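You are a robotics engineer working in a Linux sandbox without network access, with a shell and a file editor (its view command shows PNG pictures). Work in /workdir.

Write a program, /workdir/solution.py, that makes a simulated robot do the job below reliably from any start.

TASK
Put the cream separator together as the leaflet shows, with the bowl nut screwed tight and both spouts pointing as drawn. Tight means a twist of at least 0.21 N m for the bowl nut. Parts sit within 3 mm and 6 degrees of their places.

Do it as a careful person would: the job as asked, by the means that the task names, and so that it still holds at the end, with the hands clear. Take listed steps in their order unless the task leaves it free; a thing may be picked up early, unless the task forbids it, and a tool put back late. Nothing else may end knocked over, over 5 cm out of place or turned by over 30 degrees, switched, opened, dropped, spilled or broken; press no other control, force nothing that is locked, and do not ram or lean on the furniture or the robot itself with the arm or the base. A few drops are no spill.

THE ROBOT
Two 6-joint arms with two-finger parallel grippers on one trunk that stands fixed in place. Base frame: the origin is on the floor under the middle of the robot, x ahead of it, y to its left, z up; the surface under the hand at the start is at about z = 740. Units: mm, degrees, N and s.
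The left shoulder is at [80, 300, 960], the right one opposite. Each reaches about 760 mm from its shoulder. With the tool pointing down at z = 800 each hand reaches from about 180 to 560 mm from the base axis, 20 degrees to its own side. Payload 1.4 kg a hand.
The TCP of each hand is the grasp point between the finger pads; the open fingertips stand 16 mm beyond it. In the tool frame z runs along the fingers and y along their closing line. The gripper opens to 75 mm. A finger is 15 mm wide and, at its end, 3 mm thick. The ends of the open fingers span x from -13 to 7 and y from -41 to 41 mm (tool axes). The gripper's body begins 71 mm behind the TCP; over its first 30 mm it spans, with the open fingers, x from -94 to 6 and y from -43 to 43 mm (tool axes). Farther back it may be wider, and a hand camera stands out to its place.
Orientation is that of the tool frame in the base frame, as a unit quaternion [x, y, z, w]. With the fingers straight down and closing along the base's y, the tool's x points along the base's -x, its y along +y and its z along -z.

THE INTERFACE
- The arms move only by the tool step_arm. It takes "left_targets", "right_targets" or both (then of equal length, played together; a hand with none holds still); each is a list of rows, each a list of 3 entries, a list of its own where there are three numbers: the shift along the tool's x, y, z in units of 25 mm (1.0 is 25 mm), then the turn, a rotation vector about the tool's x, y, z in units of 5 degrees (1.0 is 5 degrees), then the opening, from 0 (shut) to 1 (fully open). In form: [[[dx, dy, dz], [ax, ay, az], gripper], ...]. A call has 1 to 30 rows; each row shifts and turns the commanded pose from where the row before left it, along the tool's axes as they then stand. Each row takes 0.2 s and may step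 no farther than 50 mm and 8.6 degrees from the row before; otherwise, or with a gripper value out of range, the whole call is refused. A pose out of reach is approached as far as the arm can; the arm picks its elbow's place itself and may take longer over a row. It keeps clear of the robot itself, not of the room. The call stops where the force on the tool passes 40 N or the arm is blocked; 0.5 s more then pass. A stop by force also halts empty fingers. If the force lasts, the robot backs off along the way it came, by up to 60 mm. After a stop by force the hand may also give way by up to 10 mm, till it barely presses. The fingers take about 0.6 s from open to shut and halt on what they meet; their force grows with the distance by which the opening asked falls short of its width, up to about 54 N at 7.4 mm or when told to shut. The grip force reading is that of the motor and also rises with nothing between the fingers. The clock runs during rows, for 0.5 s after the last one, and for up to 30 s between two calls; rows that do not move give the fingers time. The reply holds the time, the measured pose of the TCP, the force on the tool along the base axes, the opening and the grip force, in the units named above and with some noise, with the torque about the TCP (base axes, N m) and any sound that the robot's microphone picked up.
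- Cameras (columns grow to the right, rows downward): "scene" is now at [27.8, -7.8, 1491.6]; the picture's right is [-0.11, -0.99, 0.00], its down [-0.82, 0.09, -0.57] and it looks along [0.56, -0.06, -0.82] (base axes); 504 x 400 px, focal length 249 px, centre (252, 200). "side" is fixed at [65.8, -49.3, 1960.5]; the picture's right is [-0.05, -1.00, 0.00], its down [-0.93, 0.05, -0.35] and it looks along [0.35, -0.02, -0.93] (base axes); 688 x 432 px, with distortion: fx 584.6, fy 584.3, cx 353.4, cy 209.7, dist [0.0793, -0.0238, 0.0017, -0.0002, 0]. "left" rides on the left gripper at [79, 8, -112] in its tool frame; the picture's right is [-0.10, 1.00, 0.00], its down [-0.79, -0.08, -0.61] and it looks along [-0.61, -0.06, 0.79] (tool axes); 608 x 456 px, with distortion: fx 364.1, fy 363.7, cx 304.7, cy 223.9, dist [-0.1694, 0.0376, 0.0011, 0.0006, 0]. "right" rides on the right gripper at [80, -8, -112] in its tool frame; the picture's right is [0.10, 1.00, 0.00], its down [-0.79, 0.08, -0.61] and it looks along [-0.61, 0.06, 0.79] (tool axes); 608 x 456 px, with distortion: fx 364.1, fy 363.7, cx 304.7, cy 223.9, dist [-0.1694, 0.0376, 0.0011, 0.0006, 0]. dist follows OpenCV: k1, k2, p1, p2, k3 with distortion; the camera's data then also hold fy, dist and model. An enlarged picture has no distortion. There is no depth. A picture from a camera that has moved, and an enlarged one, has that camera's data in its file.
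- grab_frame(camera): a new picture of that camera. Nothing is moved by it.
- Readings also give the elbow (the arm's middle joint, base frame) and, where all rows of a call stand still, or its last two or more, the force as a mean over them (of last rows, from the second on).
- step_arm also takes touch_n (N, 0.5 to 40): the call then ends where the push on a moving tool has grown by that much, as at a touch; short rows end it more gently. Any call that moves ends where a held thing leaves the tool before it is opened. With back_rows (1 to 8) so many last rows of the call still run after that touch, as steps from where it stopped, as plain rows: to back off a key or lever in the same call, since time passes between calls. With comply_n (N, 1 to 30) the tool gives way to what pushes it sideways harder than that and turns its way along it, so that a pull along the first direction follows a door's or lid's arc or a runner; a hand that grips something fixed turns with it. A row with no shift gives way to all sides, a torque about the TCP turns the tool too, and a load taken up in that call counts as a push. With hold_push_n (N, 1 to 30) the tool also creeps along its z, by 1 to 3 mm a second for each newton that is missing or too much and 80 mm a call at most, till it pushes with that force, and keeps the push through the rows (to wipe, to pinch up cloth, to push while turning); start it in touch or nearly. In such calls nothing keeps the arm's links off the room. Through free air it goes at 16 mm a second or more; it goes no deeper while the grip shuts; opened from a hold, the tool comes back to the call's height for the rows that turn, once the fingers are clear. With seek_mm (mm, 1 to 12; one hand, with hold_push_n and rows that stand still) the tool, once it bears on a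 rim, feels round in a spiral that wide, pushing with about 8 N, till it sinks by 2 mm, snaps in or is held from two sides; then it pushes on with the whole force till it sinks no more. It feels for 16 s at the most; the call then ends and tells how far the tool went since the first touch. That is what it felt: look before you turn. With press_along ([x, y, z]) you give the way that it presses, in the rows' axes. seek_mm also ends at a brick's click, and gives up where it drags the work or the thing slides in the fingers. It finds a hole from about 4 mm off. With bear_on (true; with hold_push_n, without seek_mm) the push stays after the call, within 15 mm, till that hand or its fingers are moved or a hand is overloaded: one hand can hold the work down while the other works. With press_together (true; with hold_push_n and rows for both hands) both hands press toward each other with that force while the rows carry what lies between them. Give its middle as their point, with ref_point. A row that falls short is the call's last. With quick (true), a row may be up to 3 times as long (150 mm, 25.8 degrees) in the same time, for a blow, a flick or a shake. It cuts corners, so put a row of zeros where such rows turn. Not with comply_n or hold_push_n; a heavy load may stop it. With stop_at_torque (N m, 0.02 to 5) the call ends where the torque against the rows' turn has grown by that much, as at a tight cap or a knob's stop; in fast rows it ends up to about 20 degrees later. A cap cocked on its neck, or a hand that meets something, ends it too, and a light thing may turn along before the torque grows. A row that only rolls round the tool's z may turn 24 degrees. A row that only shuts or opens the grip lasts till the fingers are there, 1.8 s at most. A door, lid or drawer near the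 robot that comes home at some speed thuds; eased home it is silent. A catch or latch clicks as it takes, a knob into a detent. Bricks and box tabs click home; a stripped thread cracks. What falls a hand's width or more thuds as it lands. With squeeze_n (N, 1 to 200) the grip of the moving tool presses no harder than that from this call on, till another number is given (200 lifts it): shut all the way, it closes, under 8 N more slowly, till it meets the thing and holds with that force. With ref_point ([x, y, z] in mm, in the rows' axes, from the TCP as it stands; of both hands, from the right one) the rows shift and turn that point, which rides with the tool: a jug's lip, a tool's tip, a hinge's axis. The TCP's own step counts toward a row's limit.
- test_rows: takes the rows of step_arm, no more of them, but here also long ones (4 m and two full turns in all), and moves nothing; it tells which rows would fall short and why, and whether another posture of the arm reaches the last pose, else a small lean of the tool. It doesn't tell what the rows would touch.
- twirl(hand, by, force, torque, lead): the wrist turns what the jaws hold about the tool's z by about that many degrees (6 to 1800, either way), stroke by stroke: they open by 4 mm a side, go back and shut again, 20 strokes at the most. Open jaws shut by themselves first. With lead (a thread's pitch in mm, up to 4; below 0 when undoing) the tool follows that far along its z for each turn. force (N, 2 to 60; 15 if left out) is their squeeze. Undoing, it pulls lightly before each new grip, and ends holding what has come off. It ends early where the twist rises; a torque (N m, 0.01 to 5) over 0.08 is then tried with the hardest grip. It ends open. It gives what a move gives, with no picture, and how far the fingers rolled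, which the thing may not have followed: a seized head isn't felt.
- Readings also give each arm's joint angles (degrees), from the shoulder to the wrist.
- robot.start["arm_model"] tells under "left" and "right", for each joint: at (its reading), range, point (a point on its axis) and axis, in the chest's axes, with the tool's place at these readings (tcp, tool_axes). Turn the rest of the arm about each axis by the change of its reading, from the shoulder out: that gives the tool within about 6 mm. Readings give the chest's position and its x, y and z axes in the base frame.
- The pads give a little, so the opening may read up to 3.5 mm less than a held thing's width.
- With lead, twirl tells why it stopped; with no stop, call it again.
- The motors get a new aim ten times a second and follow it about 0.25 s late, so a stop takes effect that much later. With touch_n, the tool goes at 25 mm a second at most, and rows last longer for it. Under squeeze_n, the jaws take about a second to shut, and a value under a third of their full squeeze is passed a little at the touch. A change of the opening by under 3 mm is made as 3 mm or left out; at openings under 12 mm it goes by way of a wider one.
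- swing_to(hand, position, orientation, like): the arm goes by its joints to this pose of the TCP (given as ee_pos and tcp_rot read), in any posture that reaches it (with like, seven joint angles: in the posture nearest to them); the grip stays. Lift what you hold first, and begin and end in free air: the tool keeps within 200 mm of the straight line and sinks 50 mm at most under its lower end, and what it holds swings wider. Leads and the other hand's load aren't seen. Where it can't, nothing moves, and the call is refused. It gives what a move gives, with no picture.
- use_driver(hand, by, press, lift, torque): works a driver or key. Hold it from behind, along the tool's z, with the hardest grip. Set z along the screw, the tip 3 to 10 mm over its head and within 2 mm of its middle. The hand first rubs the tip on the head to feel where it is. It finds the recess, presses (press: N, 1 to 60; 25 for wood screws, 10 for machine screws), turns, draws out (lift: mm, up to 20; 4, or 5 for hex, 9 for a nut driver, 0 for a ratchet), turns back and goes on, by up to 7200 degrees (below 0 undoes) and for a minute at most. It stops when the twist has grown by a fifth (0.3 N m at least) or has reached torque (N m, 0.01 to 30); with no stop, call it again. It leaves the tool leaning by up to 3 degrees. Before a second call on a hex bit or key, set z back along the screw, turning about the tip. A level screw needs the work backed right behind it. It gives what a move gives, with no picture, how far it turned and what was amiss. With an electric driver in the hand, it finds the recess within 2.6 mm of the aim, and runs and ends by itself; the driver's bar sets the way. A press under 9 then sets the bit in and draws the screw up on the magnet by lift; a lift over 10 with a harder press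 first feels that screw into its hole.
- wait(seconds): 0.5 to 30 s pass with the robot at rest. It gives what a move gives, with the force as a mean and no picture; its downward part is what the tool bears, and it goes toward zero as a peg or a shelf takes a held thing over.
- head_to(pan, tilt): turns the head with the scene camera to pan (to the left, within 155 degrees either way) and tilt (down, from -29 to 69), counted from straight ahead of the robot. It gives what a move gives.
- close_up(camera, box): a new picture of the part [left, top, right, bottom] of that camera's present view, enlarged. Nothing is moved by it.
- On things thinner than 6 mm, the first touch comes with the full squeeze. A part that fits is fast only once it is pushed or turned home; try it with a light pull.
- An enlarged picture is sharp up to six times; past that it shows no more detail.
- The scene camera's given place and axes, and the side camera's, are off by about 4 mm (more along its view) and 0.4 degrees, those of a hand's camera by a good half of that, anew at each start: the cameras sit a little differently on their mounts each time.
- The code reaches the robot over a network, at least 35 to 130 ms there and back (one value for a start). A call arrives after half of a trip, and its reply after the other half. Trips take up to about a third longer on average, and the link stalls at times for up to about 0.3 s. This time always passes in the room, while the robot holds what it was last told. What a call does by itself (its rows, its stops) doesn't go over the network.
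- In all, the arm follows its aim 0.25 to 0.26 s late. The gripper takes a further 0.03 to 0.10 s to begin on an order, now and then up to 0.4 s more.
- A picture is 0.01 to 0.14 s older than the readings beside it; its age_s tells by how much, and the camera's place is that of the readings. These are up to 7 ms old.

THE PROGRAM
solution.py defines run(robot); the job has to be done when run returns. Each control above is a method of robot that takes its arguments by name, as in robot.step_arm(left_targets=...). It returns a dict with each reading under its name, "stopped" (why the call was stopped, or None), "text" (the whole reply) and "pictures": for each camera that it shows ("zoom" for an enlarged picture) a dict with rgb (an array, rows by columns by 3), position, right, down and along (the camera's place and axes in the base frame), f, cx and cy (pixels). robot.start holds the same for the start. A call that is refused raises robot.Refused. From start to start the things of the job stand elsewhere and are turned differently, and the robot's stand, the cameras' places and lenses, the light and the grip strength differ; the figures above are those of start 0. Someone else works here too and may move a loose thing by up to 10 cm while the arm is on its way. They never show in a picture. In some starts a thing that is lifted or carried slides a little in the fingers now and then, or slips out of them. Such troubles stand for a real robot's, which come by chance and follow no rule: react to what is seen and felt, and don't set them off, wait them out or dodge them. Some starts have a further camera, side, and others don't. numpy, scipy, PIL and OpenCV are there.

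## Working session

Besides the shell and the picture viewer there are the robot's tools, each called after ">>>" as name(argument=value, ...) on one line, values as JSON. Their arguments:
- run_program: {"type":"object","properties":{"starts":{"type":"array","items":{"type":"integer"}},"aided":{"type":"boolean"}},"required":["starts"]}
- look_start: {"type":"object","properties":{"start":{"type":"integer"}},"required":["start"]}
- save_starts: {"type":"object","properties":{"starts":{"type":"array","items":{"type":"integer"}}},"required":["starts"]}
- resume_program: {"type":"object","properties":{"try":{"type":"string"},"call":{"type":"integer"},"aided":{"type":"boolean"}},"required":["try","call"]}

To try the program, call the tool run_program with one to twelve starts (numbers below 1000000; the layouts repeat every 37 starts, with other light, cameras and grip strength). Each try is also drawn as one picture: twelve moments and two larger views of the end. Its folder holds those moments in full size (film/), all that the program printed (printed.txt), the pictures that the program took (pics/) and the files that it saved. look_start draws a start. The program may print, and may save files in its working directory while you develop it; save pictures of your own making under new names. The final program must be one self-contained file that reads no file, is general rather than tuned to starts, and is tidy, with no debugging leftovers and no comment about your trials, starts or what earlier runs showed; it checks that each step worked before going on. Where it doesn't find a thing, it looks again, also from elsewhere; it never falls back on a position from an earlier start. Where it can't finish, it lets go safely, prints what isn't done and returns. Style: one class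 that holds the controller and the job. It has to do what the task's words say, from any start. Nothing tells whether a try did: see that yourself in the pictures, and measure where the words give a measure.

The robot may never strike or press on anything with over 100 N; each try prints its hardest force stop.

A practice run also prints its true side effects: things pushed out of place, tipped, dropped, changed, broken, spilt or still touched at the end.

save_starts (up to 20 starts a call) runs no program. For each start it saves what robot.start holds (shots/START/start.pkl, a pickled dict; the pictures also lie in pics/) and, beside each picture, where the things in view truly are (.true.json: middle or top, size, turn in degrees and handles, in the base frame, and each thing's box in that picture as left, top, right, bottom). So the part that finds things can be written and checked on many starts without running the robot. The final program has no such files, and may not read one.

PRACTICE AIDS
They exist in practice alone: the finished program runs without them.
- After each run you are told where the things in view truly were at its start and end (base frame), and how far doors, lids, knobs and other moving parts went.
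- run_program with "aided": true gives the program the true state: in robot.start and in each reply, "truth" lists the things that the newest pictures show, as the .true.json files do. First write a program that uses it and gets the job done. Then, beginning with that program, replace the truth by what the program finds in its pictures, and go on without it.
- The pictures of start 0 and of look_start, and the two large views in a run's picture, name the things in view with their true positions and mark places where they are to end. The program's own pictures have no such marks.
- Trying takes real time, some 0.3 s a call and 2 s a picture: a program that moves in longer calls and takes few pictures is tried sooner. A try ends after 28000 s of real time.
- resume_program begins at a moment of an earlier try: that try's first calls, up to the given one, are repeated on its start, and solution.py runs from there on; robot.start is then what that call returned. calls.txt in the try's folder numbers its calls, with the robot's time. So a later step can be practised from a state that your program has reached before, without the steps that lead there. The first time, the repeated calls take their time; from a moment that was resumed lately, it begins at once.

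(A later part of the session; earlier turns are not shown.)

View /workdir/v/a.png

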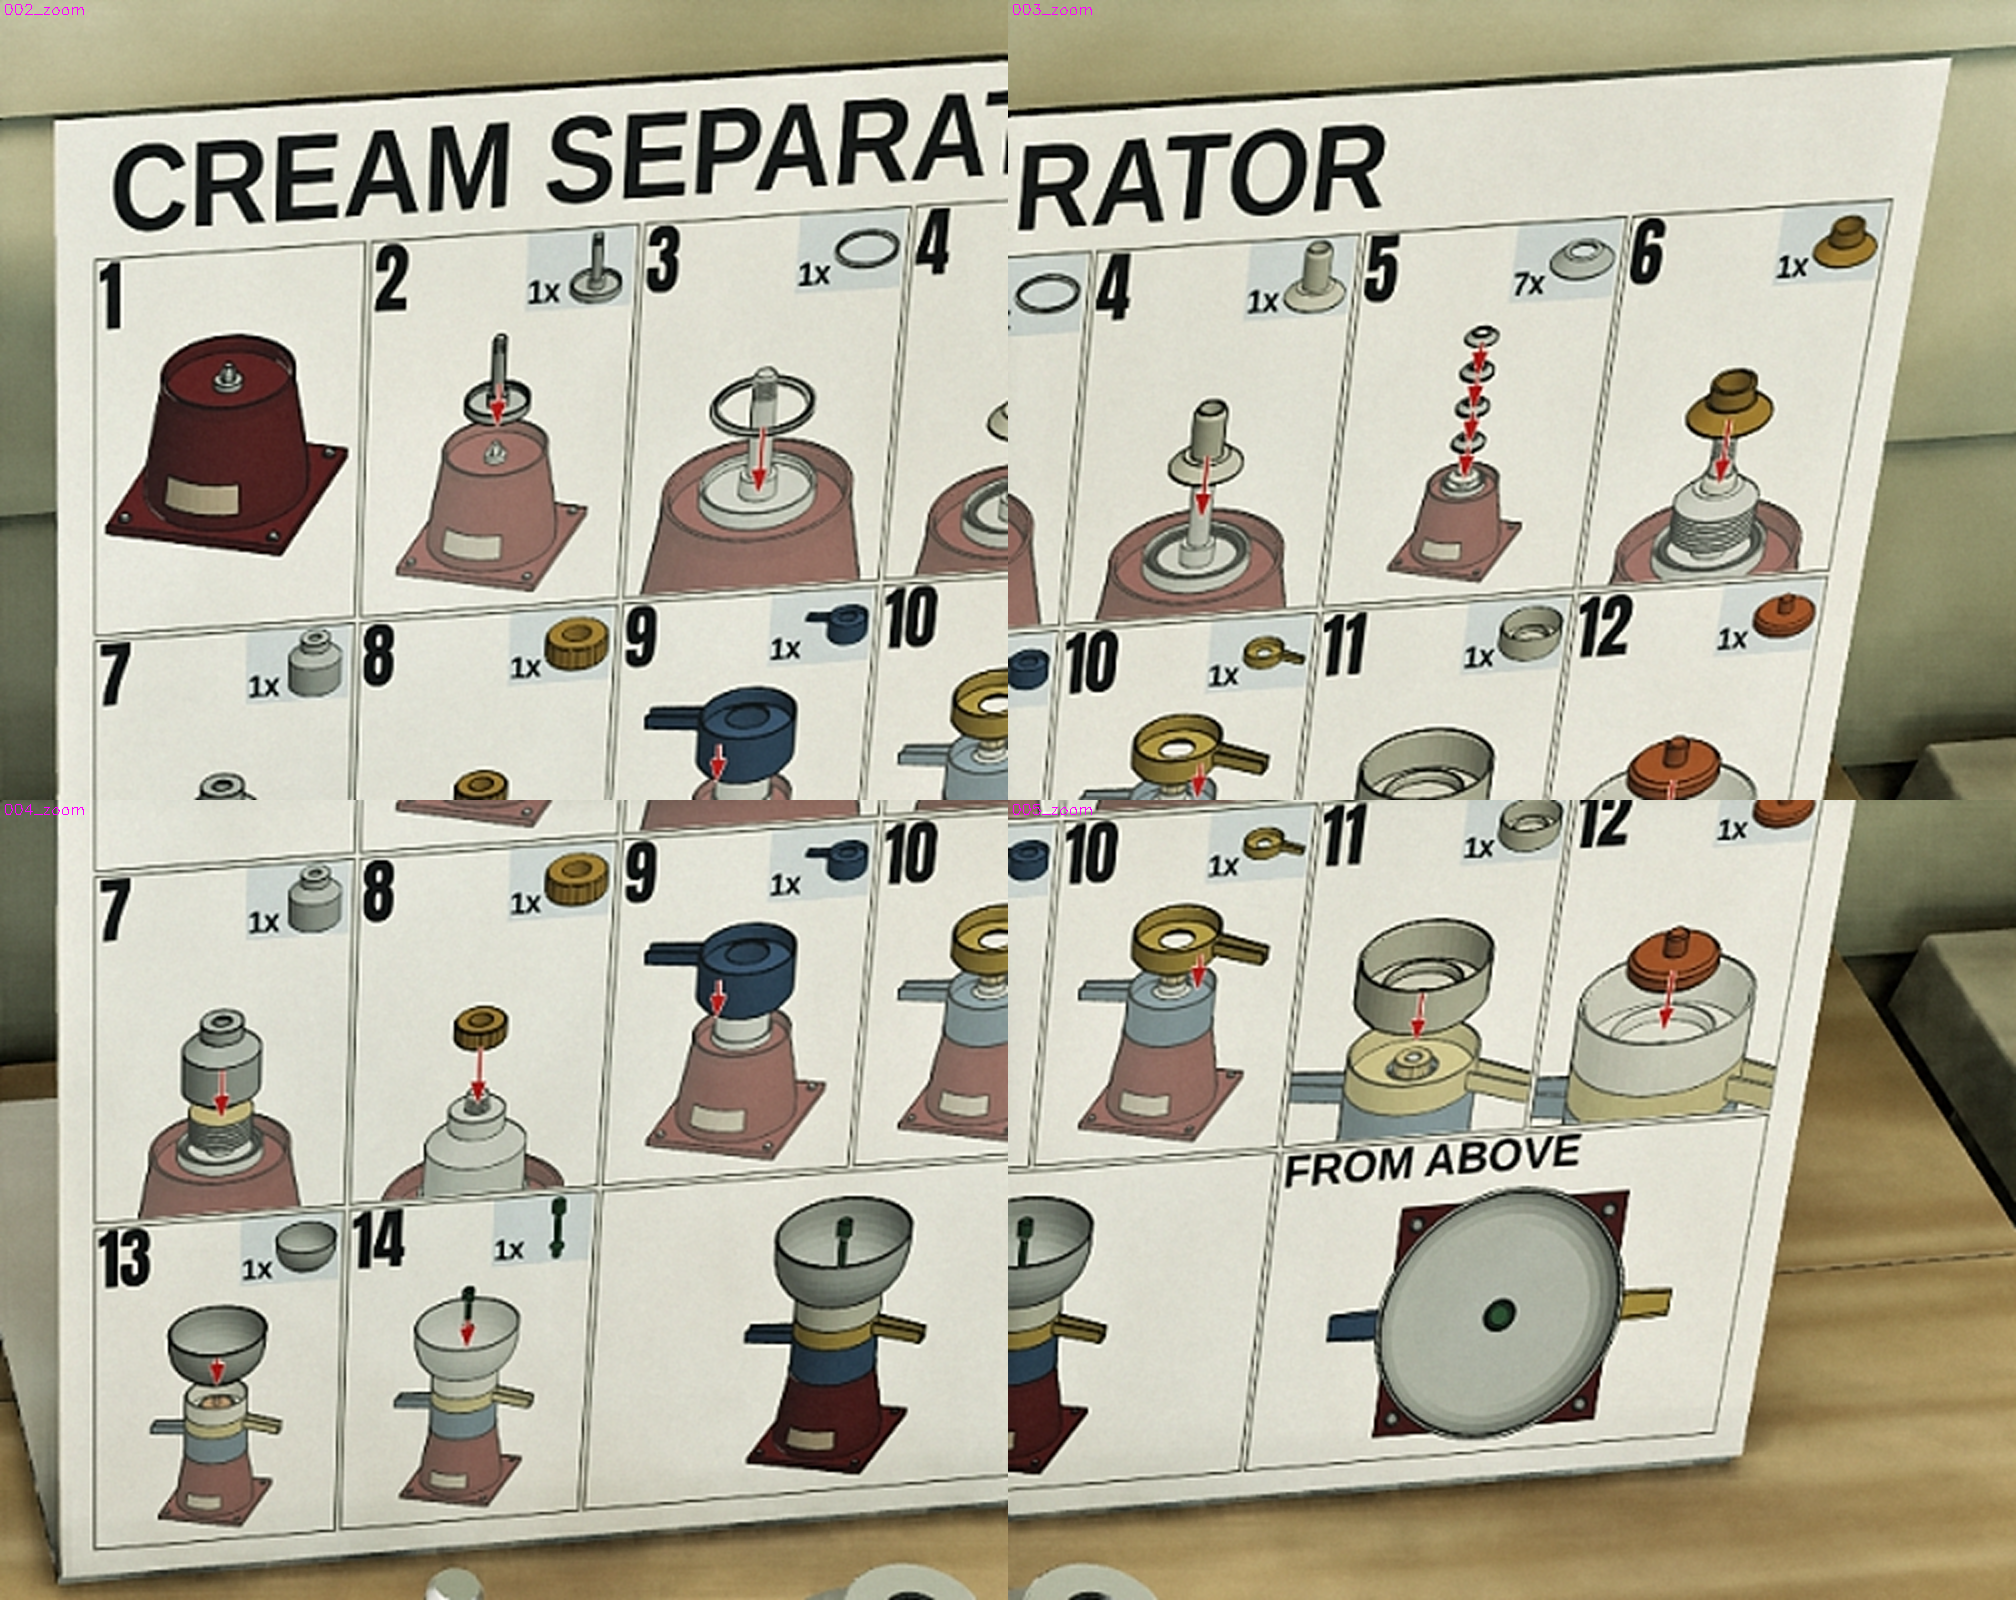

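View /workdir/v/b.png

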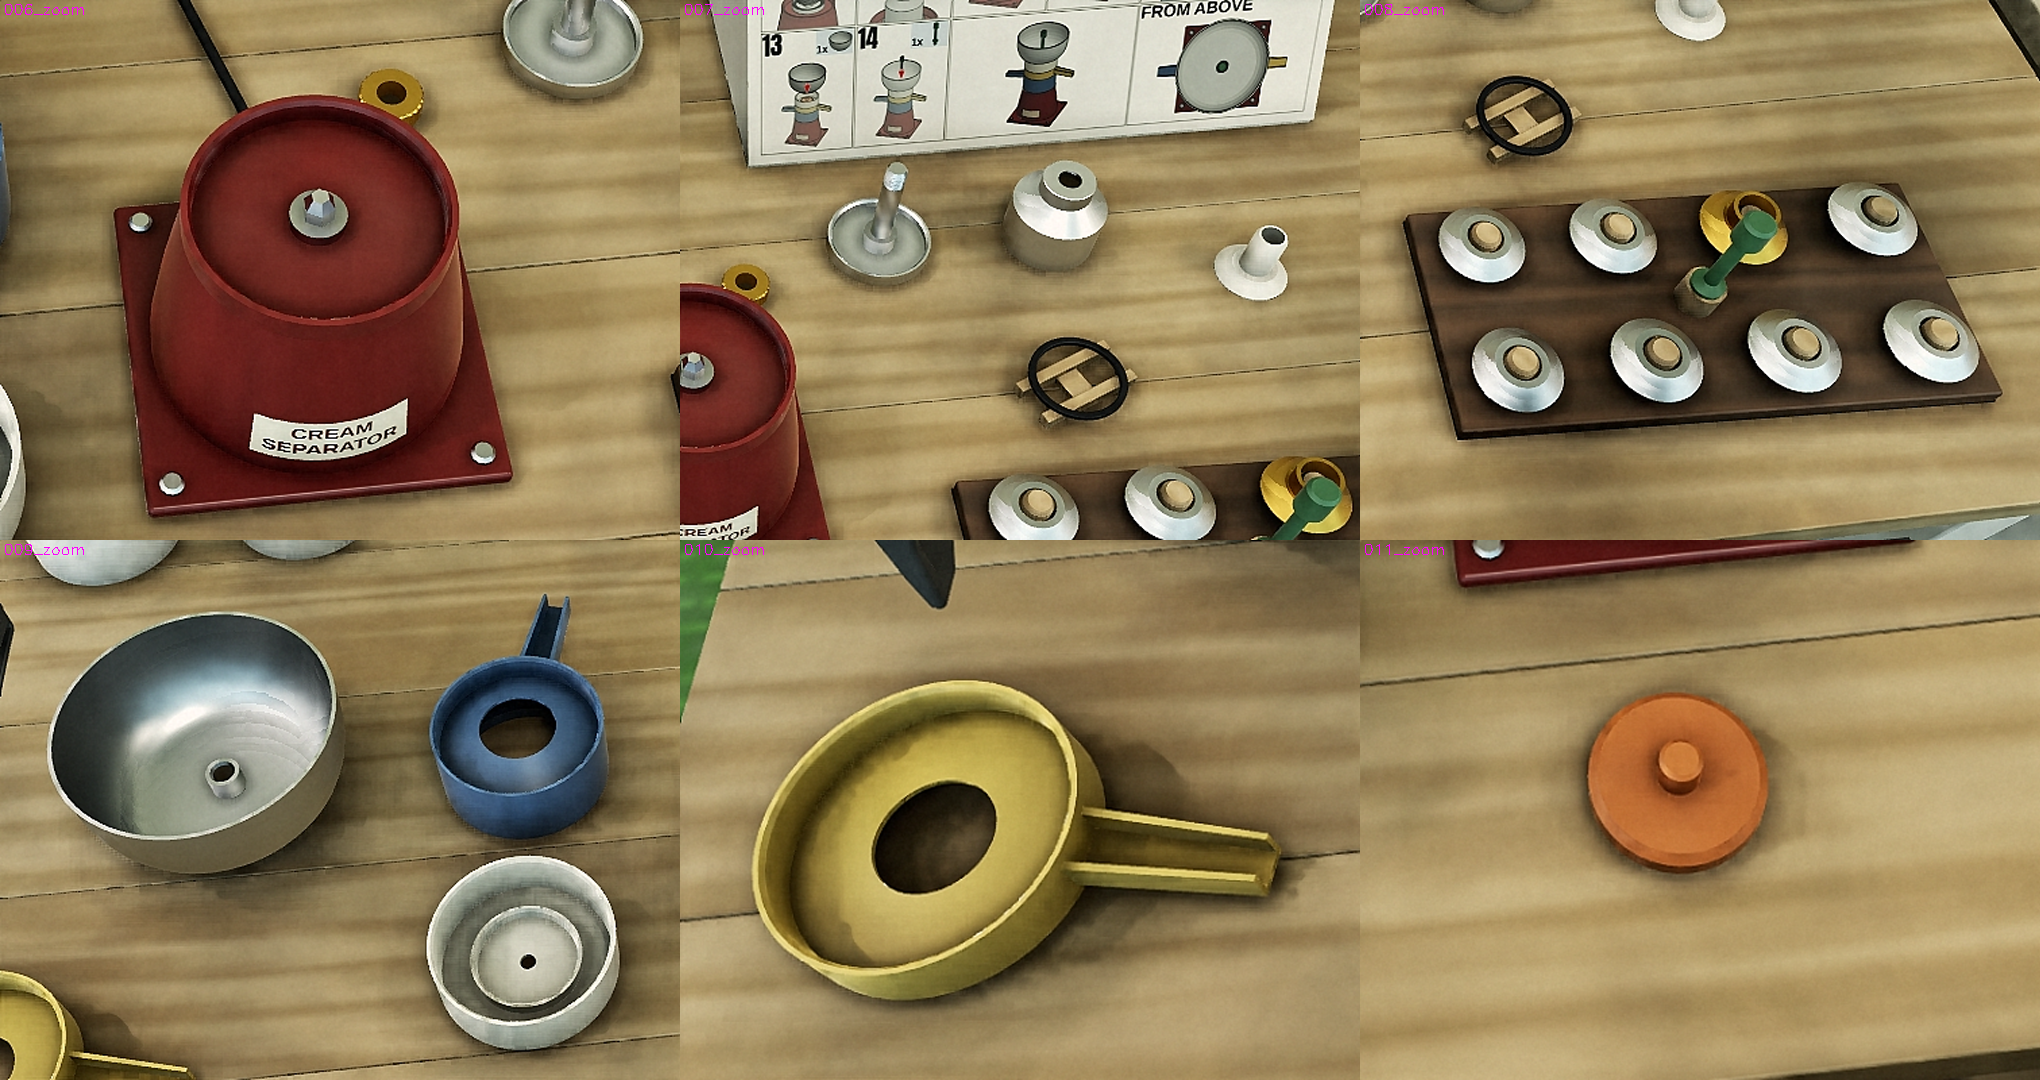

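View /workdir/runs/003_start0/film.png

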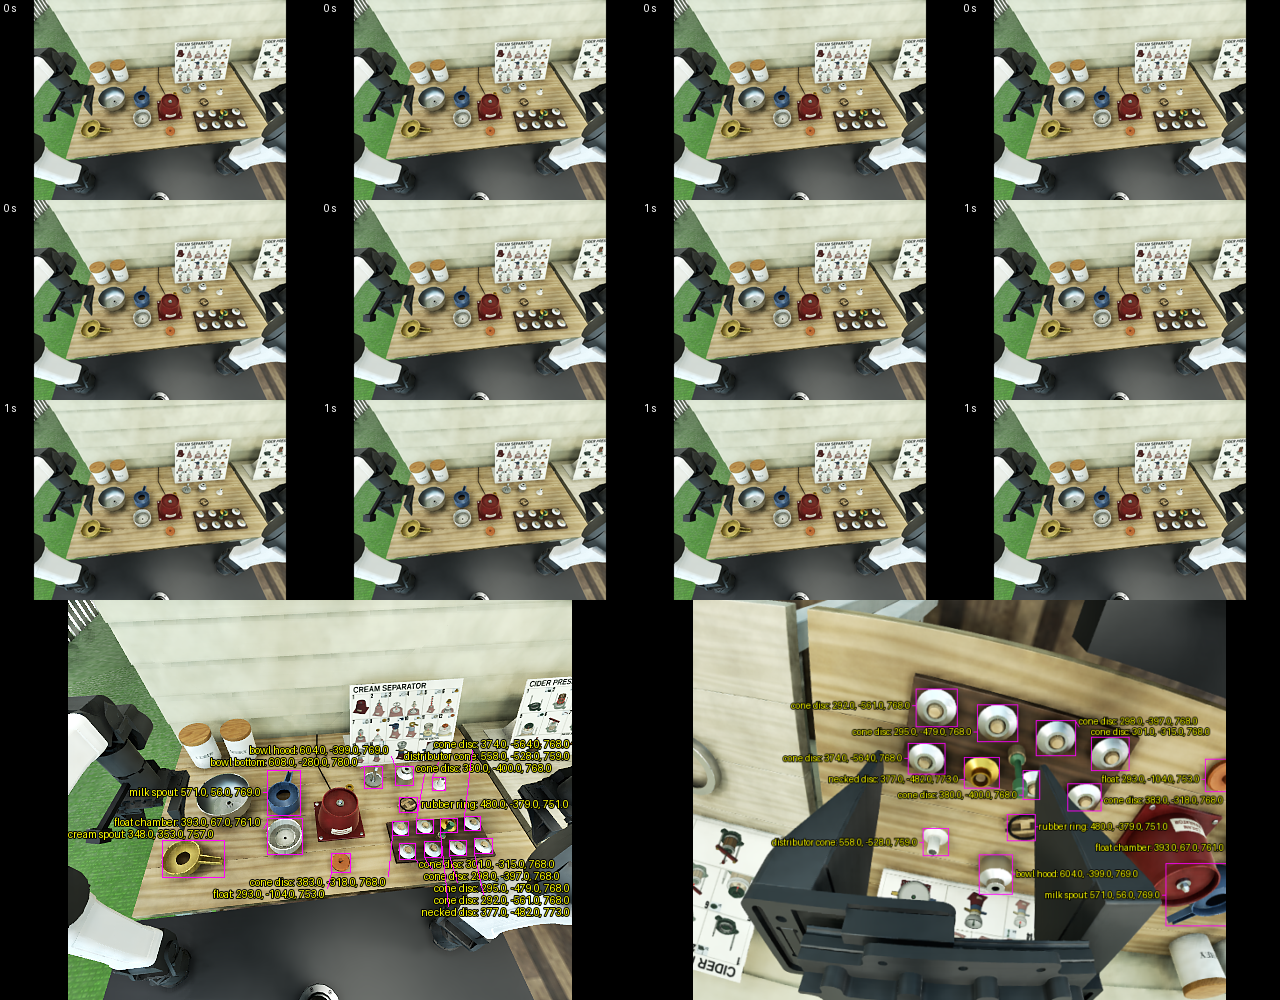

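```bash
cd /workdir && cat > t.py <<'E'
import pickle,json,glob,numpy as np
R={}
for i in range(37):
    th={}
    for f in glob.glob(f'shots/{i}/pics/*.true.json'):
        for t in json.load(open(f))['things']:
            th[(t['name'],tuple(t['centre']))]=t
    s=pickle.load(open(f'shots/{i}/start.pkl','rb'))
    for (n,c),t in th.items(): R.setdefault(n,[]).append(list(c)+[t['foot_top_z'][0],np.hypot(c[0]-60,c[1]-300),np.hypot(c[0]-60,c[1]+300)])
    print(i,len(th),[t['yaw'] for t in th.values() if t['name']=='necked disc'],[(t['name'][0],t['centre'][:2],t['yaw']) for t in th.values() if 'spout' in t['name']],s['left_ee_pos'],s['right_ee_pos'],s['pictures']['scene']['position'])
np.set_printoptions(precision=0,suppress=True)
for n,v in R.items(): print(n,len(v),np.min(v,0),np.max(v,0))
E
python3 t.py
```

```text
0 16 [-92.0] [('m', [571.0, 56.0], -14.0), ('c', [348.0, 353.0], -100.0)] [306.6, 297.9, 1032.3] [203.1, -509.1, 1031.2] [  27.8   -7.8 1491.6]
1 16 [-90.0] [('m', [666.0, 166.0], -36.0), ('c', [357.0, 379.0], -86.0)] [256.5, 91.1, 1009.6] [251.9, -476.7, 1008.4] [  30.1   -4.4 1499. ]
2 16 [-91.0] [('m', [748.0, 192.0], -15.0), ('c', [345.0, 435.0], -77.0)] [257.3, 92.9, 1010.5] [268.8, -452.4, 1006.4] [  21.5   10.9 1489.6]
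3 16 [-89.0] [('m', [564.0, 72.0], 161.0), ('c', [315.0, 352.0], 70.0)] [269.0, 36.3, 1009.9] [287.9, -166.5, 1009.3] [  20.1   -5.5 1487.5]
4 16 [-95.0] [('m', [631.0, 60.0], 5.0), ('c', [224.0, 304.0], -57.0)] [270.7, 30.9, 1011.1] [281.2, -176.3, 1007.6] [  14.8   -7.6 1483. ]
5 16 [-83.0] [('m', [577.0, 221.0], 93.0), ('c', [331.0, 378.0], -154.0)] [257.2, 93.0, 1008.8] [301.9, -141.6, 1009.4] [  21.1    2.7 1488.3]
6 16 [-96.0] [('m', [563.0, 195.0], 20.0), ('c', [363.0, 529.0], 91.0)] [299.9, 142.5, 1009.5] [267.4, -455.8, 1007.3] [2.070e+01 9.000e-01 1.488e+03]
7 16 [-90.0] [('m', [515.0, 95.0], -23.0), ('c', [264.0, 386.0], -89.0)] [266.9, 58.7, 1008.9] [312.6, -237.8, 1009.1] [  19.1   -2.9 1486.4]
8 16 [-89.0] [('m', [680.0, -4.0], -148.0), ('c', [340.0, 323.0], 95.0)] [265.3, 69.3, 1010.0] [288.4, -267.9, 1009.4] [  18.8  -12.3 1487.2]
9 16 [-92.0] [('m', [587.0, 249.0], -1.0), ('c', [302.0, 451.0], -80.0)] [293.7, 155.6, 1009.7] [261.1, -82.5, 1009.0] [  16.6   10.1 1484.7]
10 16 [-87.0] [('m', [654.0, 161.0], 34.0), ('c', [261.0, 430.0], -101.0)] [321.7, 224.2, 1008.5] [261.6, -76.1, 1009.6] [  17.7   11.1 1486. ]
11 16 [-91.0] [('m', [584.0, 229.0], -5.0), ('c', [306.0, 531.0], 97.0)] [253.9, 104.6, 1009.3] [268.0, -453.1, 1006.7] [  17.3   10.4 1485.5]
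12 16 [-91.0] [('m', [508.0, 78.0], 9.0), ('c', [373.0, 281.0], 173.0)] [271.3, 18.6, 1010.6] [301.2, -250.9, 1008.8] [  19.7   -7.4 1487.4]
13 16 [-90.0] [('m', [618.0, 244.0], 8.0), ('c', [311.0, 433.0], -104.0)] [289.1, 169.9, 1009.4] [278.3, -441.1, 1006.3] [  11.3    1.6 1479.8]
14 16 [-90.0] [('m', [619.0, 124.0], 22.0), ('c', [341.0, 301.0], 158.0)] [268.0, 48.9, 1010.7] [283.8, -174.5, 1009.3] [  21.    -6.2 1488.4]
15 16 [-90.0] [('m', [650.0, 190.0], -135.0), ('c', [380.0, 452.0], -108.0)] [291.4, 159.7, 1010.0] [278.4, -441.1, 1007.1] [  16.1   17.9 1485.9]
16 16 [-86.0] [('m', [639.0, 120.0], 173.0), ('c', [395.0, 315.0], 108.0)] [301.1, 400.1, 1008.4] [315.5, -278.6, 1009.7] [  18.5   -8.6 1486.3]
17 16 [-88.0] [('m', [563.0, 116.0], 4.0), ('c', [335.0, 398.0], 3.0)] [263.8, 72.8, 1010.0] [284.6, -172.6, 1008.8] [  21.1   -3.  1488.4]
18 16 [-88.0] [('m', [701.0, 115.0], 76.0), ('c', [385.0, 415.0], 100.0)] [263.9, 72.3, 1010.3] [244.3, -484.9, 1007.2] [  27.1   -1.7 1495. ]
19 16 [-83.0] [('m', [673.0, 87.0], 158.0), ('c', [353.0, 295.0], -100.0)] [268.1, 54.9, 1010.0] [318.4, -283.7, 1009.5] [  23.    -2.4 1490.3]
20 16 [-90.0] [('m', [564.0, 104.0], -2.0), ('c', [281.0, 353.0], 88.0)] [271.1, 37.9, 1010.6] [315.1, -236.8, 1009.4] [  18.8   -5.8 1486.3]
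21 16 [-92.0] [('m', [591.0, 93.0], 1.0), ('c', [290.0, 339.0], -39.0)] [269.0, 52.2, 1010.4] [276.8, -186.2, 1009.2] [  18.4   -5.1 1485.9]
22 16 [-90.0] [('m', [559.0, 83.0], -73.0), ('c', [344.0, 382.0], -74.0)] [261.4, 69.9, 1009.9] [301.8, -143.9, 1009.4] [  21.    -2.3 1488.3]
23 16 [-87.0] [('m', [632.0, 89.0], -37.0), ('c', [393.0, 362.0], -108.0)] [256.9, 89.7, 1009.7] [243.3, -485.6, 1009.4] [ 2.0600e+01 -1.1000e+00  1.4879e+03]
24 16 [-88.0] [('m', [628.0, 252.0], -72.0), ('c', [358.0, 517.0], 58.0)] [282.7, 178.9, 1008.9] [277.1, -442.1, 1006.6] [  12.6   18.  1482.9]
25 16 [-91.0] [('m', [594.0, 216.0], 139.0), ('c', [368.0, 415.0], -90.0)] [289.5, 163.6, 1009.6] [269.4, -452.1, 1007.2] [  21.     3.7 1488.3]
26 16 [-85.0] [('m', [577.0, 276.0], -139.0), ('c', [332.0, 401.0], -54.0)] [292.4, 158.8, 1010.0] [306.5, -131.7, 1007.9] [  20.3    3.3 1487.2]
27 16 [-93.0] [('m', [676.0, 267.0], -65.0), ('c', [337.0, 485.0], -77.0)] [292.7, 159.8, 1009.5] [305.0, -131.8, 1009.4] [  21.4    7.3 1489. ]
28 16 [-88.0] [('m', [552.0, 128.0], -166.0), ('c', [297.0, 282.0], 82.0)] [257.6, 87.4, 1011.4] [284.1, -173.1, 1009.4] [  18.7   -1.8 1486. ]
29 16 [-87.0] [('m', [647.0, 74.0], 143.0), ('c', [312.0, 295.0], -91.0)] [257.2, 92.7, 1009.2] [283.4, -173.8, 1009.4] [  19.1   -7.  1486.7]
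30 16 [-93.0] [('m', [562.0, 69.0], 129.0), ('c', [354.0, 323.0], 124.0)] [269.7, 45.9, 1010.1] [212.6, -504.1, 1033.4] [  20.1   -7.6 1487.8]
31 16 [-90.0] [('m', [621.0, 102.0], 107.0), ('c', [431.0, 387.0], 91.0)] [271.0, 35.9, 1010.2] [231.6, -495.3, 1007.3] [  21.6   -4.9 1489.1]
32 16 [-89.0] [('m', [586.0, 266.0], 166.0), ('c', [297.0, 511.0], -177.0)] [309.0, 244.8, 1009.0] [268.9, -38.9, 1010.1] [  16.1   18.4 1486.1]
33 16 [-88.0] [('m', [676.0, 124.0], 76.0), ('c', [351.0, 338.0], -76.0)] [267.1, 53.2, 1010.7] [285.5, -171.1, 1009.5] [  22.6   -2.8 1490. ]
34 16 [-90.0] [('m', [648.0, 198.0], 179.0), ('c', [343.0, 431.0], 174.0)] [264.4, 71.0, 1010.0] [307.6, -129.2, 1010.5] [  22.4    0.  1489.6]
35 16 [-94.0] [('m', [632.0, 129.0], -150.0), ('c', [369.0, 335.0], -96.0)] [309.1, 128.0, 1010.1] [304.5, -135.9, 1010.6] [ 2.0300e+01 -4.0000e-01  1.4875e+03]
36 16 [-95.0] [('m', [608.0, 248.0], 176.0), ('c', [398.0, 573.0], 32.0)] [293.3, 160.4, 1009.3] [279.3, -437.5, 1008.2] [  21.2    8.1 1489. ]
bowl bottom 37 [ 360. -503.  780.  740.  417.  398.] [666. 176. 780. 740. 940. 639.]
rubber ring 37 [ 391. -421.  751.  749.  602.  332.] [ 576. -137.  751.  749.  877.  522.]
distributor cone 37 [ 375. -588.  759.  740.  612.  381.] [660.  37. 759. 740. 970. 653.]
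cone disc 259 [ 202. -564.  768.  763.  408.  157.] [433. -52. 768. 763. 923. 442.]
necked disc 37 [ 290. -482.  773.  763.  592.  256.] [ 429. -219.  773.  763.  847.  399.]
bowl hood 37 [ 450. -545.  769.  740.  636.  396.] [728.   6. 769. 740. 986. 735.]
milk spout 37 [508.  -4. 769. 740. 499. 586.] [748. 276. 769. 740. 696. 846.]
cream spout 37 [224. 281. 757. 740. 164. 626.] [431. 573. 757. 740. 434. 936.]
float chamber 37 [274.  40. 761. 740. 246. 423.] [463. 285. 762. 740. 406. 696.]
float 37 [ 229. -169.  753.  740.  304.  264.] [633. 339. 753. 740. 696. 726.]
```

View /workdir/v/scene9.png

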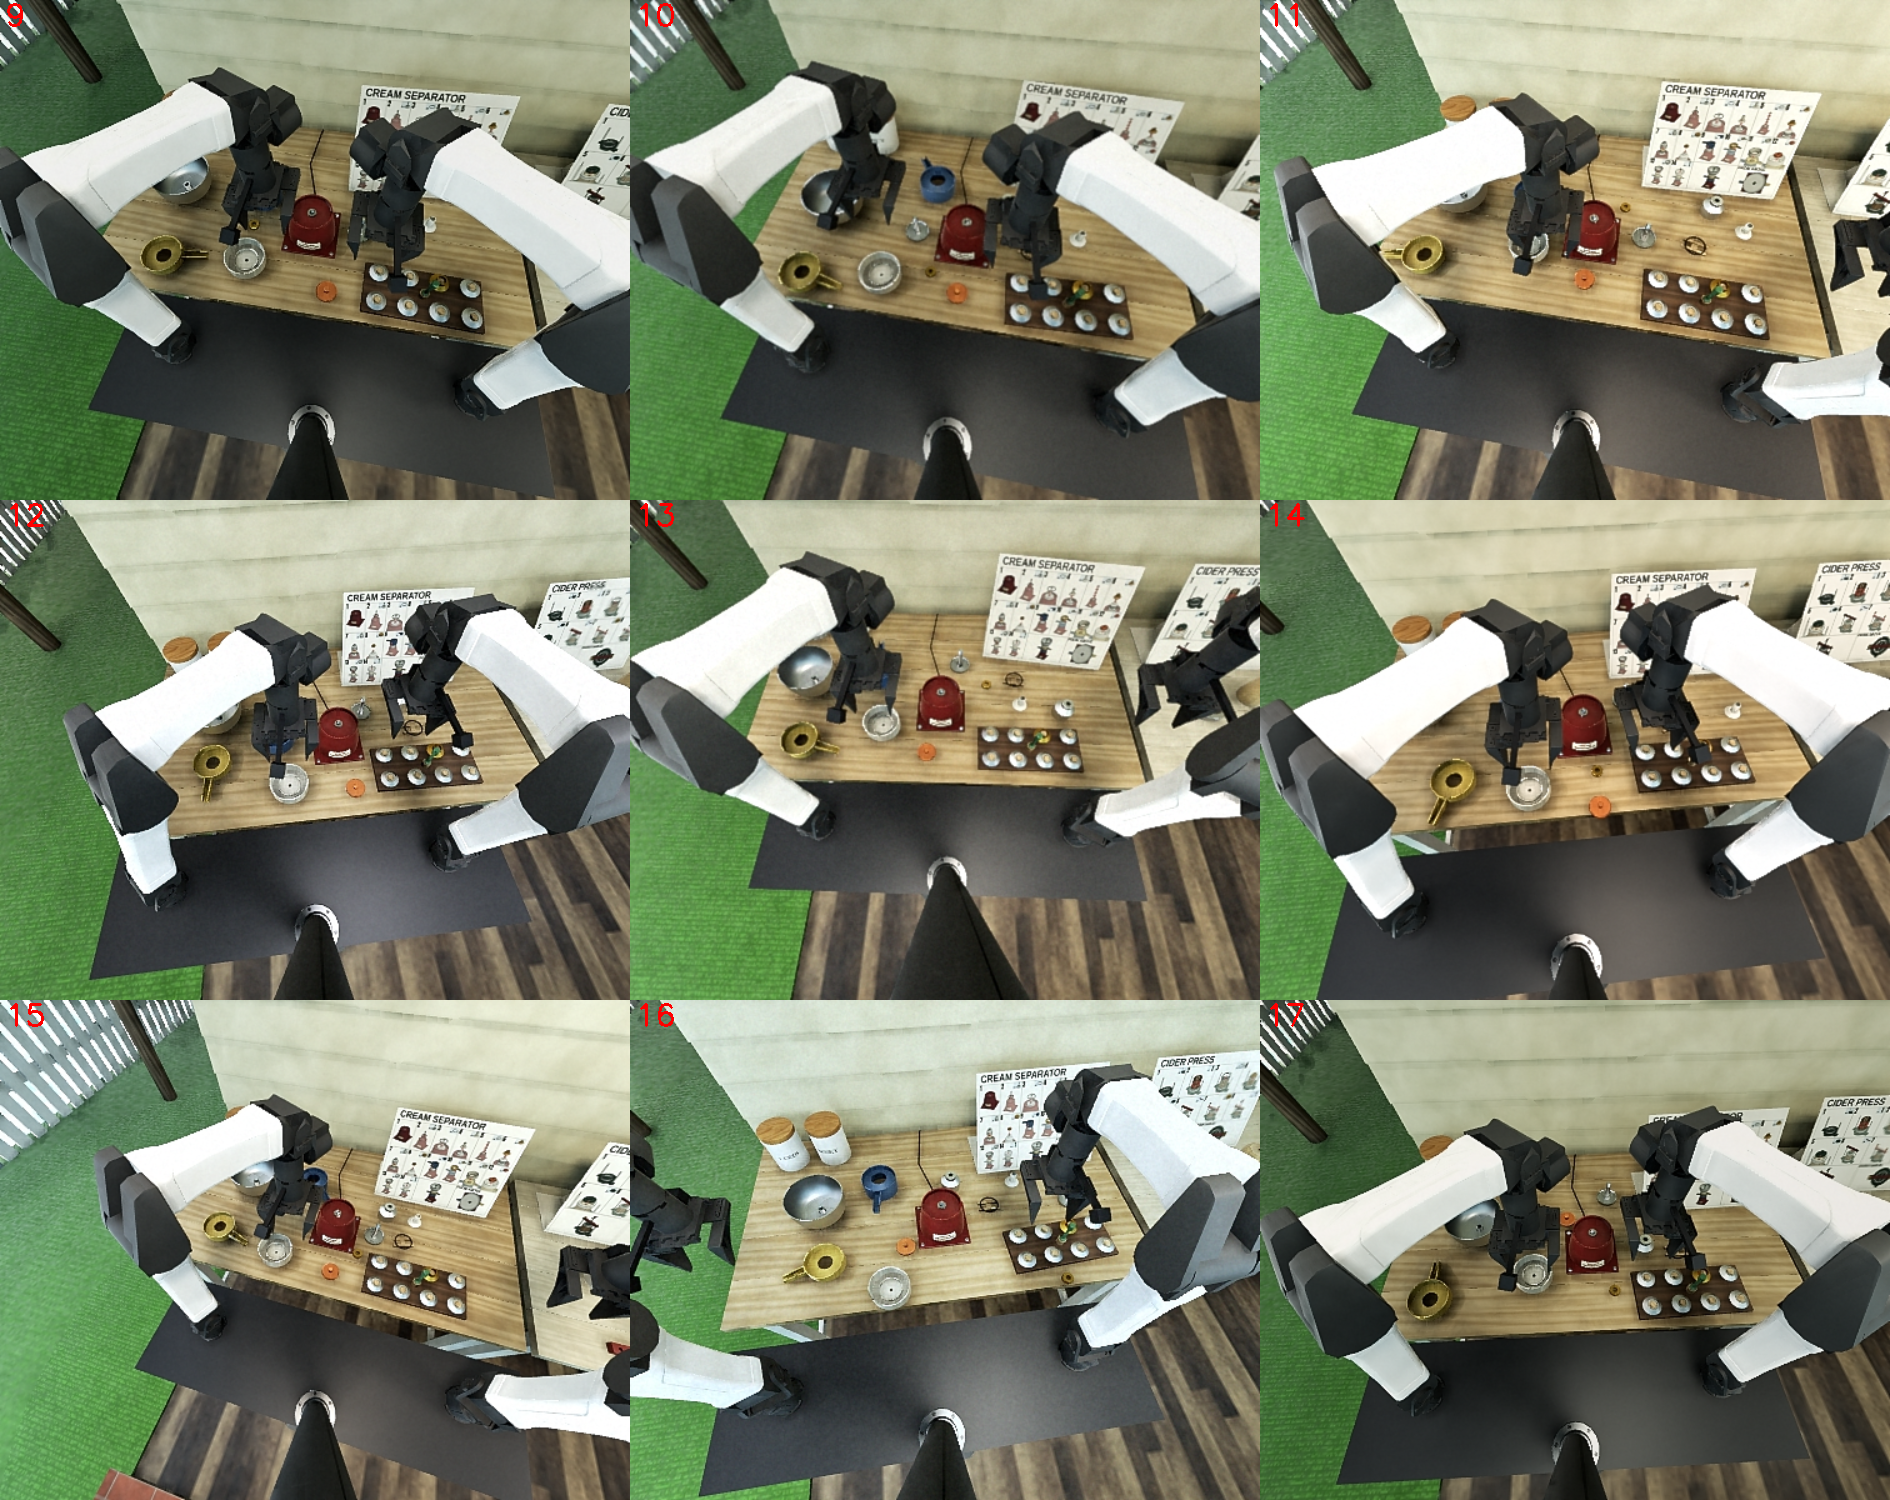

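```bash
cd /workdir && cat > solution.py <<'E'
import numpy as np, time, pickle, os
from scipy.spatial.transform import Rotation as Ro
def run(robot):
    np.set_printoptions(precision=2,suppress=True,linewidth=200)
    import cv2, scipy
    print(cv2.__version__,scipy.__version__,np.__version__)
    def show(tag,r,t0):
        R=Ro.from_quat(r['right_tcp_rot'])*Ro.from_quat([0,1,0,0]).inv()
        print(tag,'t',r['time_s'],'wall %.1f'%(time.time()-t0),r['right_ee_pos'],R.as_rotvec(degrees=True),r['right_ft_force'],r['right_ft_torque'],r['right_joint angles'],r['stopped'],list(r['pictures'].keys()))
    def st(tag,rows,**k):
        t0=time.time(); r=robot.step_arm(right_targets=rows,**k); show(tag,r,t0); return r
    show('start',robot.start,time.time())
    Z=[[0,0,0],[0,0,0],1]
    r=st('zero',[Z]); print(r['text']); print(r.keys())
    st('zero',[Z]); st('zero',[Z])
    r=st('fw',[[[-1,1,0.25],[0,0,0],1]]*8);print(r['text'])
    st('zero',[Z]); st('zero',[Z]*5);st('zero',[Z]*5)
    for ax in range(3):
        for sg in (1,-1):
            for i in range(6):
                d=[0,0,0]; d[ax]=sg*0.04
                st('ax%d %d'%(ax,sg),[[d,[0,0,0],1]])
    for ax in range(3):
        for sg in (1,-1):
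            for i in range(4):
                d=[0,0,0]; d[ax]=sg*0.2
                st('rot%d %d'%(ax,sg),[[[0,0,0],d,1]])
    for c in ['right','left','scene']:
        t0=time.time(); r=robot.grab_frame(camera=c); print(time.time()-t0,r['text'],r.keys())
    t0=time.time(); r=robot.close_up(camera='right',box=[200,100,400,250]); print(time.time()-t0,r['text'],{k:(v if k!='rgb' else v.shape) for k,v in r['pictures']['zoom'].items()})
    t0=time.time(); r=robot.close_up(camera='right',box=[0,0,608,456]); print(time.time()-t0,r['text'],{k:(v if k!='rgb' else v.shape) for k,v in r['pictures']['zoom'].items()})
    t0=time.time(); r=robot.wait(seconds=1); show('wait',r,t0)
    t0=time.time(); r=robot.head_to(pan=-20,tilt=50); show('head',r,t0)
    t0=time.time(); r=robot.test_rows(right_targets=[[[0,0,-1],[0,0,0],1]]*12); print(time.time()-t0,r)
E
```

```text
(no output)
```

>>> run_program(starts=[0], aided=true)

```text
start 0: the program ran to its end; ended at 57 s after 75 calls; force stops 0; side effects: none; picture: runs/004_start0/film.png
truly, at the start (base frame, mm): bowl bottom middle [608.0, -280.0, 780.0], turned 97.0 degrees; rubber ring middle [480.0, -379.0, 751.0], turned -68.0 degrees; distributor cone middle [558.0, -528.0, 759.0], turned 40.0 degrees; cone disc middle [301.0, -315.0, 768.0], turned -92.0 degrees; cone disc middle [298.0, -397.0, 768.0], turned -92.0 degrees; cone disc middle [295.0, -479.0, 768.0], turned -92.0 degrees; cone disc middle [292.0, -561.0, 768.0], turned -92.0 degrees; cone disc middle [383.0, -318.0, 768.0], turned -92.0 degrees; cone disc middle [380.0, -400.0, 768.0], turned -92.0 degrees; cone disc middle [374.0, -564.0, 768.0], turned -92.0 degrees; necked disc middle [377.0, -482.0, 773.0], turned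 -92.0 degrees; bowl hood middle [604.0, -399.0, 769.0], turned -117.0 degrees; milk spout middle [571.0, 56.0, 769.0], turned -14.0 degrees; cream spout middle [348.0, 353.0, 757.0], turned -100.0 degrees; float chamber middle [393.0, 67.0, 761.0], turned -179.0 degrees; float middle [293.0, -104.0, 753.0], turned -144.0 degrees
truly, at the end (base frame, mm): bowl bottom middle [608.0, -280.0, 780.0], turned 97.0 degrees; rubber ring middle [480.0, -379.0, 751.0], turned -68.0 degrees; distributor cone middle [558.0, -528.0, 759.0], turned 40.0 degrees; cone disc middle [301.0, -315.0, 768.0], turned -92.0 degrees; cone disc middle [298.0, -397.0, 768.0], turned -92.0 degrees; cone disc middle [295.0, -479.0, 768.0], turned -92.0 degrees; cone disc middle [292.0, -561.0, 768.0], turned -92.0 degrees; cone disc middle [383.0, -318.0, 768.0], turned -92.0 degrees; cone disc middle [380.0, -400.0, 768.0], turned -92.0 degrees; cone disc middle [374.0, -564.0, 768.0], turned -92.0 degrees; necked disc middle [377.0, -482.0, 773.0], turned -92.0 degrees; bowl hood middle [604.0, -399.0, 769.0], turned -117.0 degrees; milk spout middle [571.0, 56.0, 769.0], turned -14.0 degrees; cream spout middle [348.0, 353.0, 757.0], turned -100.0 degrees; float chamber middle [393.0, 67.0, 761.0], turned -179.0 degrees; float middle [293.0, -104.0, 753.0], turned -144.0 degrees
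ere)', 'right hand would fall short': 'row 2, 3, 4, 5, 6, 7, 8, 9, 10, 11, 12 (row 2: joint 4 at its end (1 is at the shoulder); short by 24.0 mm and 0.0 degrees; no clear posture reaches the last pose from here)', 'truth': [{'name': 'bowl bottom', 'centre': [608.0, -280.0, 780.0], 'size': [70.0, 70.0, 80.0], 'yaw': 97.0, 'tilt': 0, 'foot_top_z': [740.0, 820.0]}, {'name': 'rubber ring', 'centre': [480.0, -379.0, 751.0], 'size': [62.0, 62.0, 4.0], 'yaw': -68.0, 'tilt': 0, 'foot_top_z': [749.0, 753.0]}, {'name': 'distributor cone', 'centre': [558.0, -528.0, 759.0], 'size': [48.0, 48.0, 39.0], 'yaw': 40.0, 'tilt': 0, 'foot_top_z': [740.0, 779.0]}, {'name': 'cone disc', 'centre': [301.0, -315.0, 768.0], 'size': [52.0, 51.0, 10.0], 'yaw': -92.0, 'tilt': 0, 'foot_top_z': [763.0, 773.0]}, {'name': 'cone disc', 'centre': [298.0, -397.0, 768.0], 'size': [52.0, 51.0, 10.0], 'yaw': -92.0, 'tilt': 0, 'foot_top_z': [763.0, 773.0]}, {'name': 'cone disc', 'centre': [295.0, -479.0, 768.0], 'size': [52.0, 51.0, 10.0], 'yaw': -92.0, 'tilt': 0, 'foot_top_z': [763.0, 773.0]}, {'name': 'cone disc', 'centre': [292.0, -561.0, 768.0], 'size': [52.0, 51.0, 10.0], 'yaw': -92.0, 'tilt': 0, 'foot_top_z': [763.0, 773.0]}, {'name': 'cone disc', 'centre': [383.0, -318.0, 768.0], 'size': [52.0, 51.0, 10.0], 'yaw': -92.0, 'tilt': 0, 'foot_top_z': [763.0, 773.0]}, {'name': 'cone disc', 'centre': [380.0, -400.0, 768.0], 'size': [52.0, 51.0, 10.0], 'yaw': -92.0, 'tilt': 0, 'foot_top_z': [763.0, 773.0]}, {'name': 'cone disc', 'centre': [374.0, -564.0, 768.0], 'size': [52.0, 51.0, 10.0], 'yaw': -92.0, 'tilt': 0, 'foot_top_z': [763.0, 773.0]}, {'name': 'necked disc', 'centre': [377.0, -482.0, 773.0], 'size': [52.0, 51.0, 21.0], 'yaw': -92.0, 'tilt': 0, 'foot_top_z': [763.0, 784.0]}, {'name': 'bowl hood', 'centre':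 [604.0, -399.0, 769.0], 'size': [63.0, 63.0, 59.0], 'yaw': -117.0, 'tilt': 0, 'foot_top_z': [740.0, 799.0]}, {'name': 'milk spout', 'centre': [571.0, 56.0, 769.0], 'size': [178.0, 112.0, 59.0], 'yaw': -14.0, 'tilt': 0, 'foot_top_z': [740.0, 799.0]}, {'name': 'cream spout', 'centre': [348.0, 353.0, 757.0], 'size': [178.0, 112.0, 34.0], 'yaw': -100.0, 'tilt': 0, 'foot_top_z': [740.0, 774.0]}, {'name': 'float chamber', 'centre': [393.0, 67.0, 761.0], 'size': [112.0, 112.0, 43.0], 'yaw': -179.0, 'tilt': 0, 'foot_top_z': [740.0, 783.0]}, {'name': 'float', 'centre': [293.0, -104.0, 753.0], 'size': [58.0, 58.0, 26.0], 'yaw': -144.0, 'tilt': 0, 'foot_top_z': [740.0, 766.0]}], 'pictures': {}}
```

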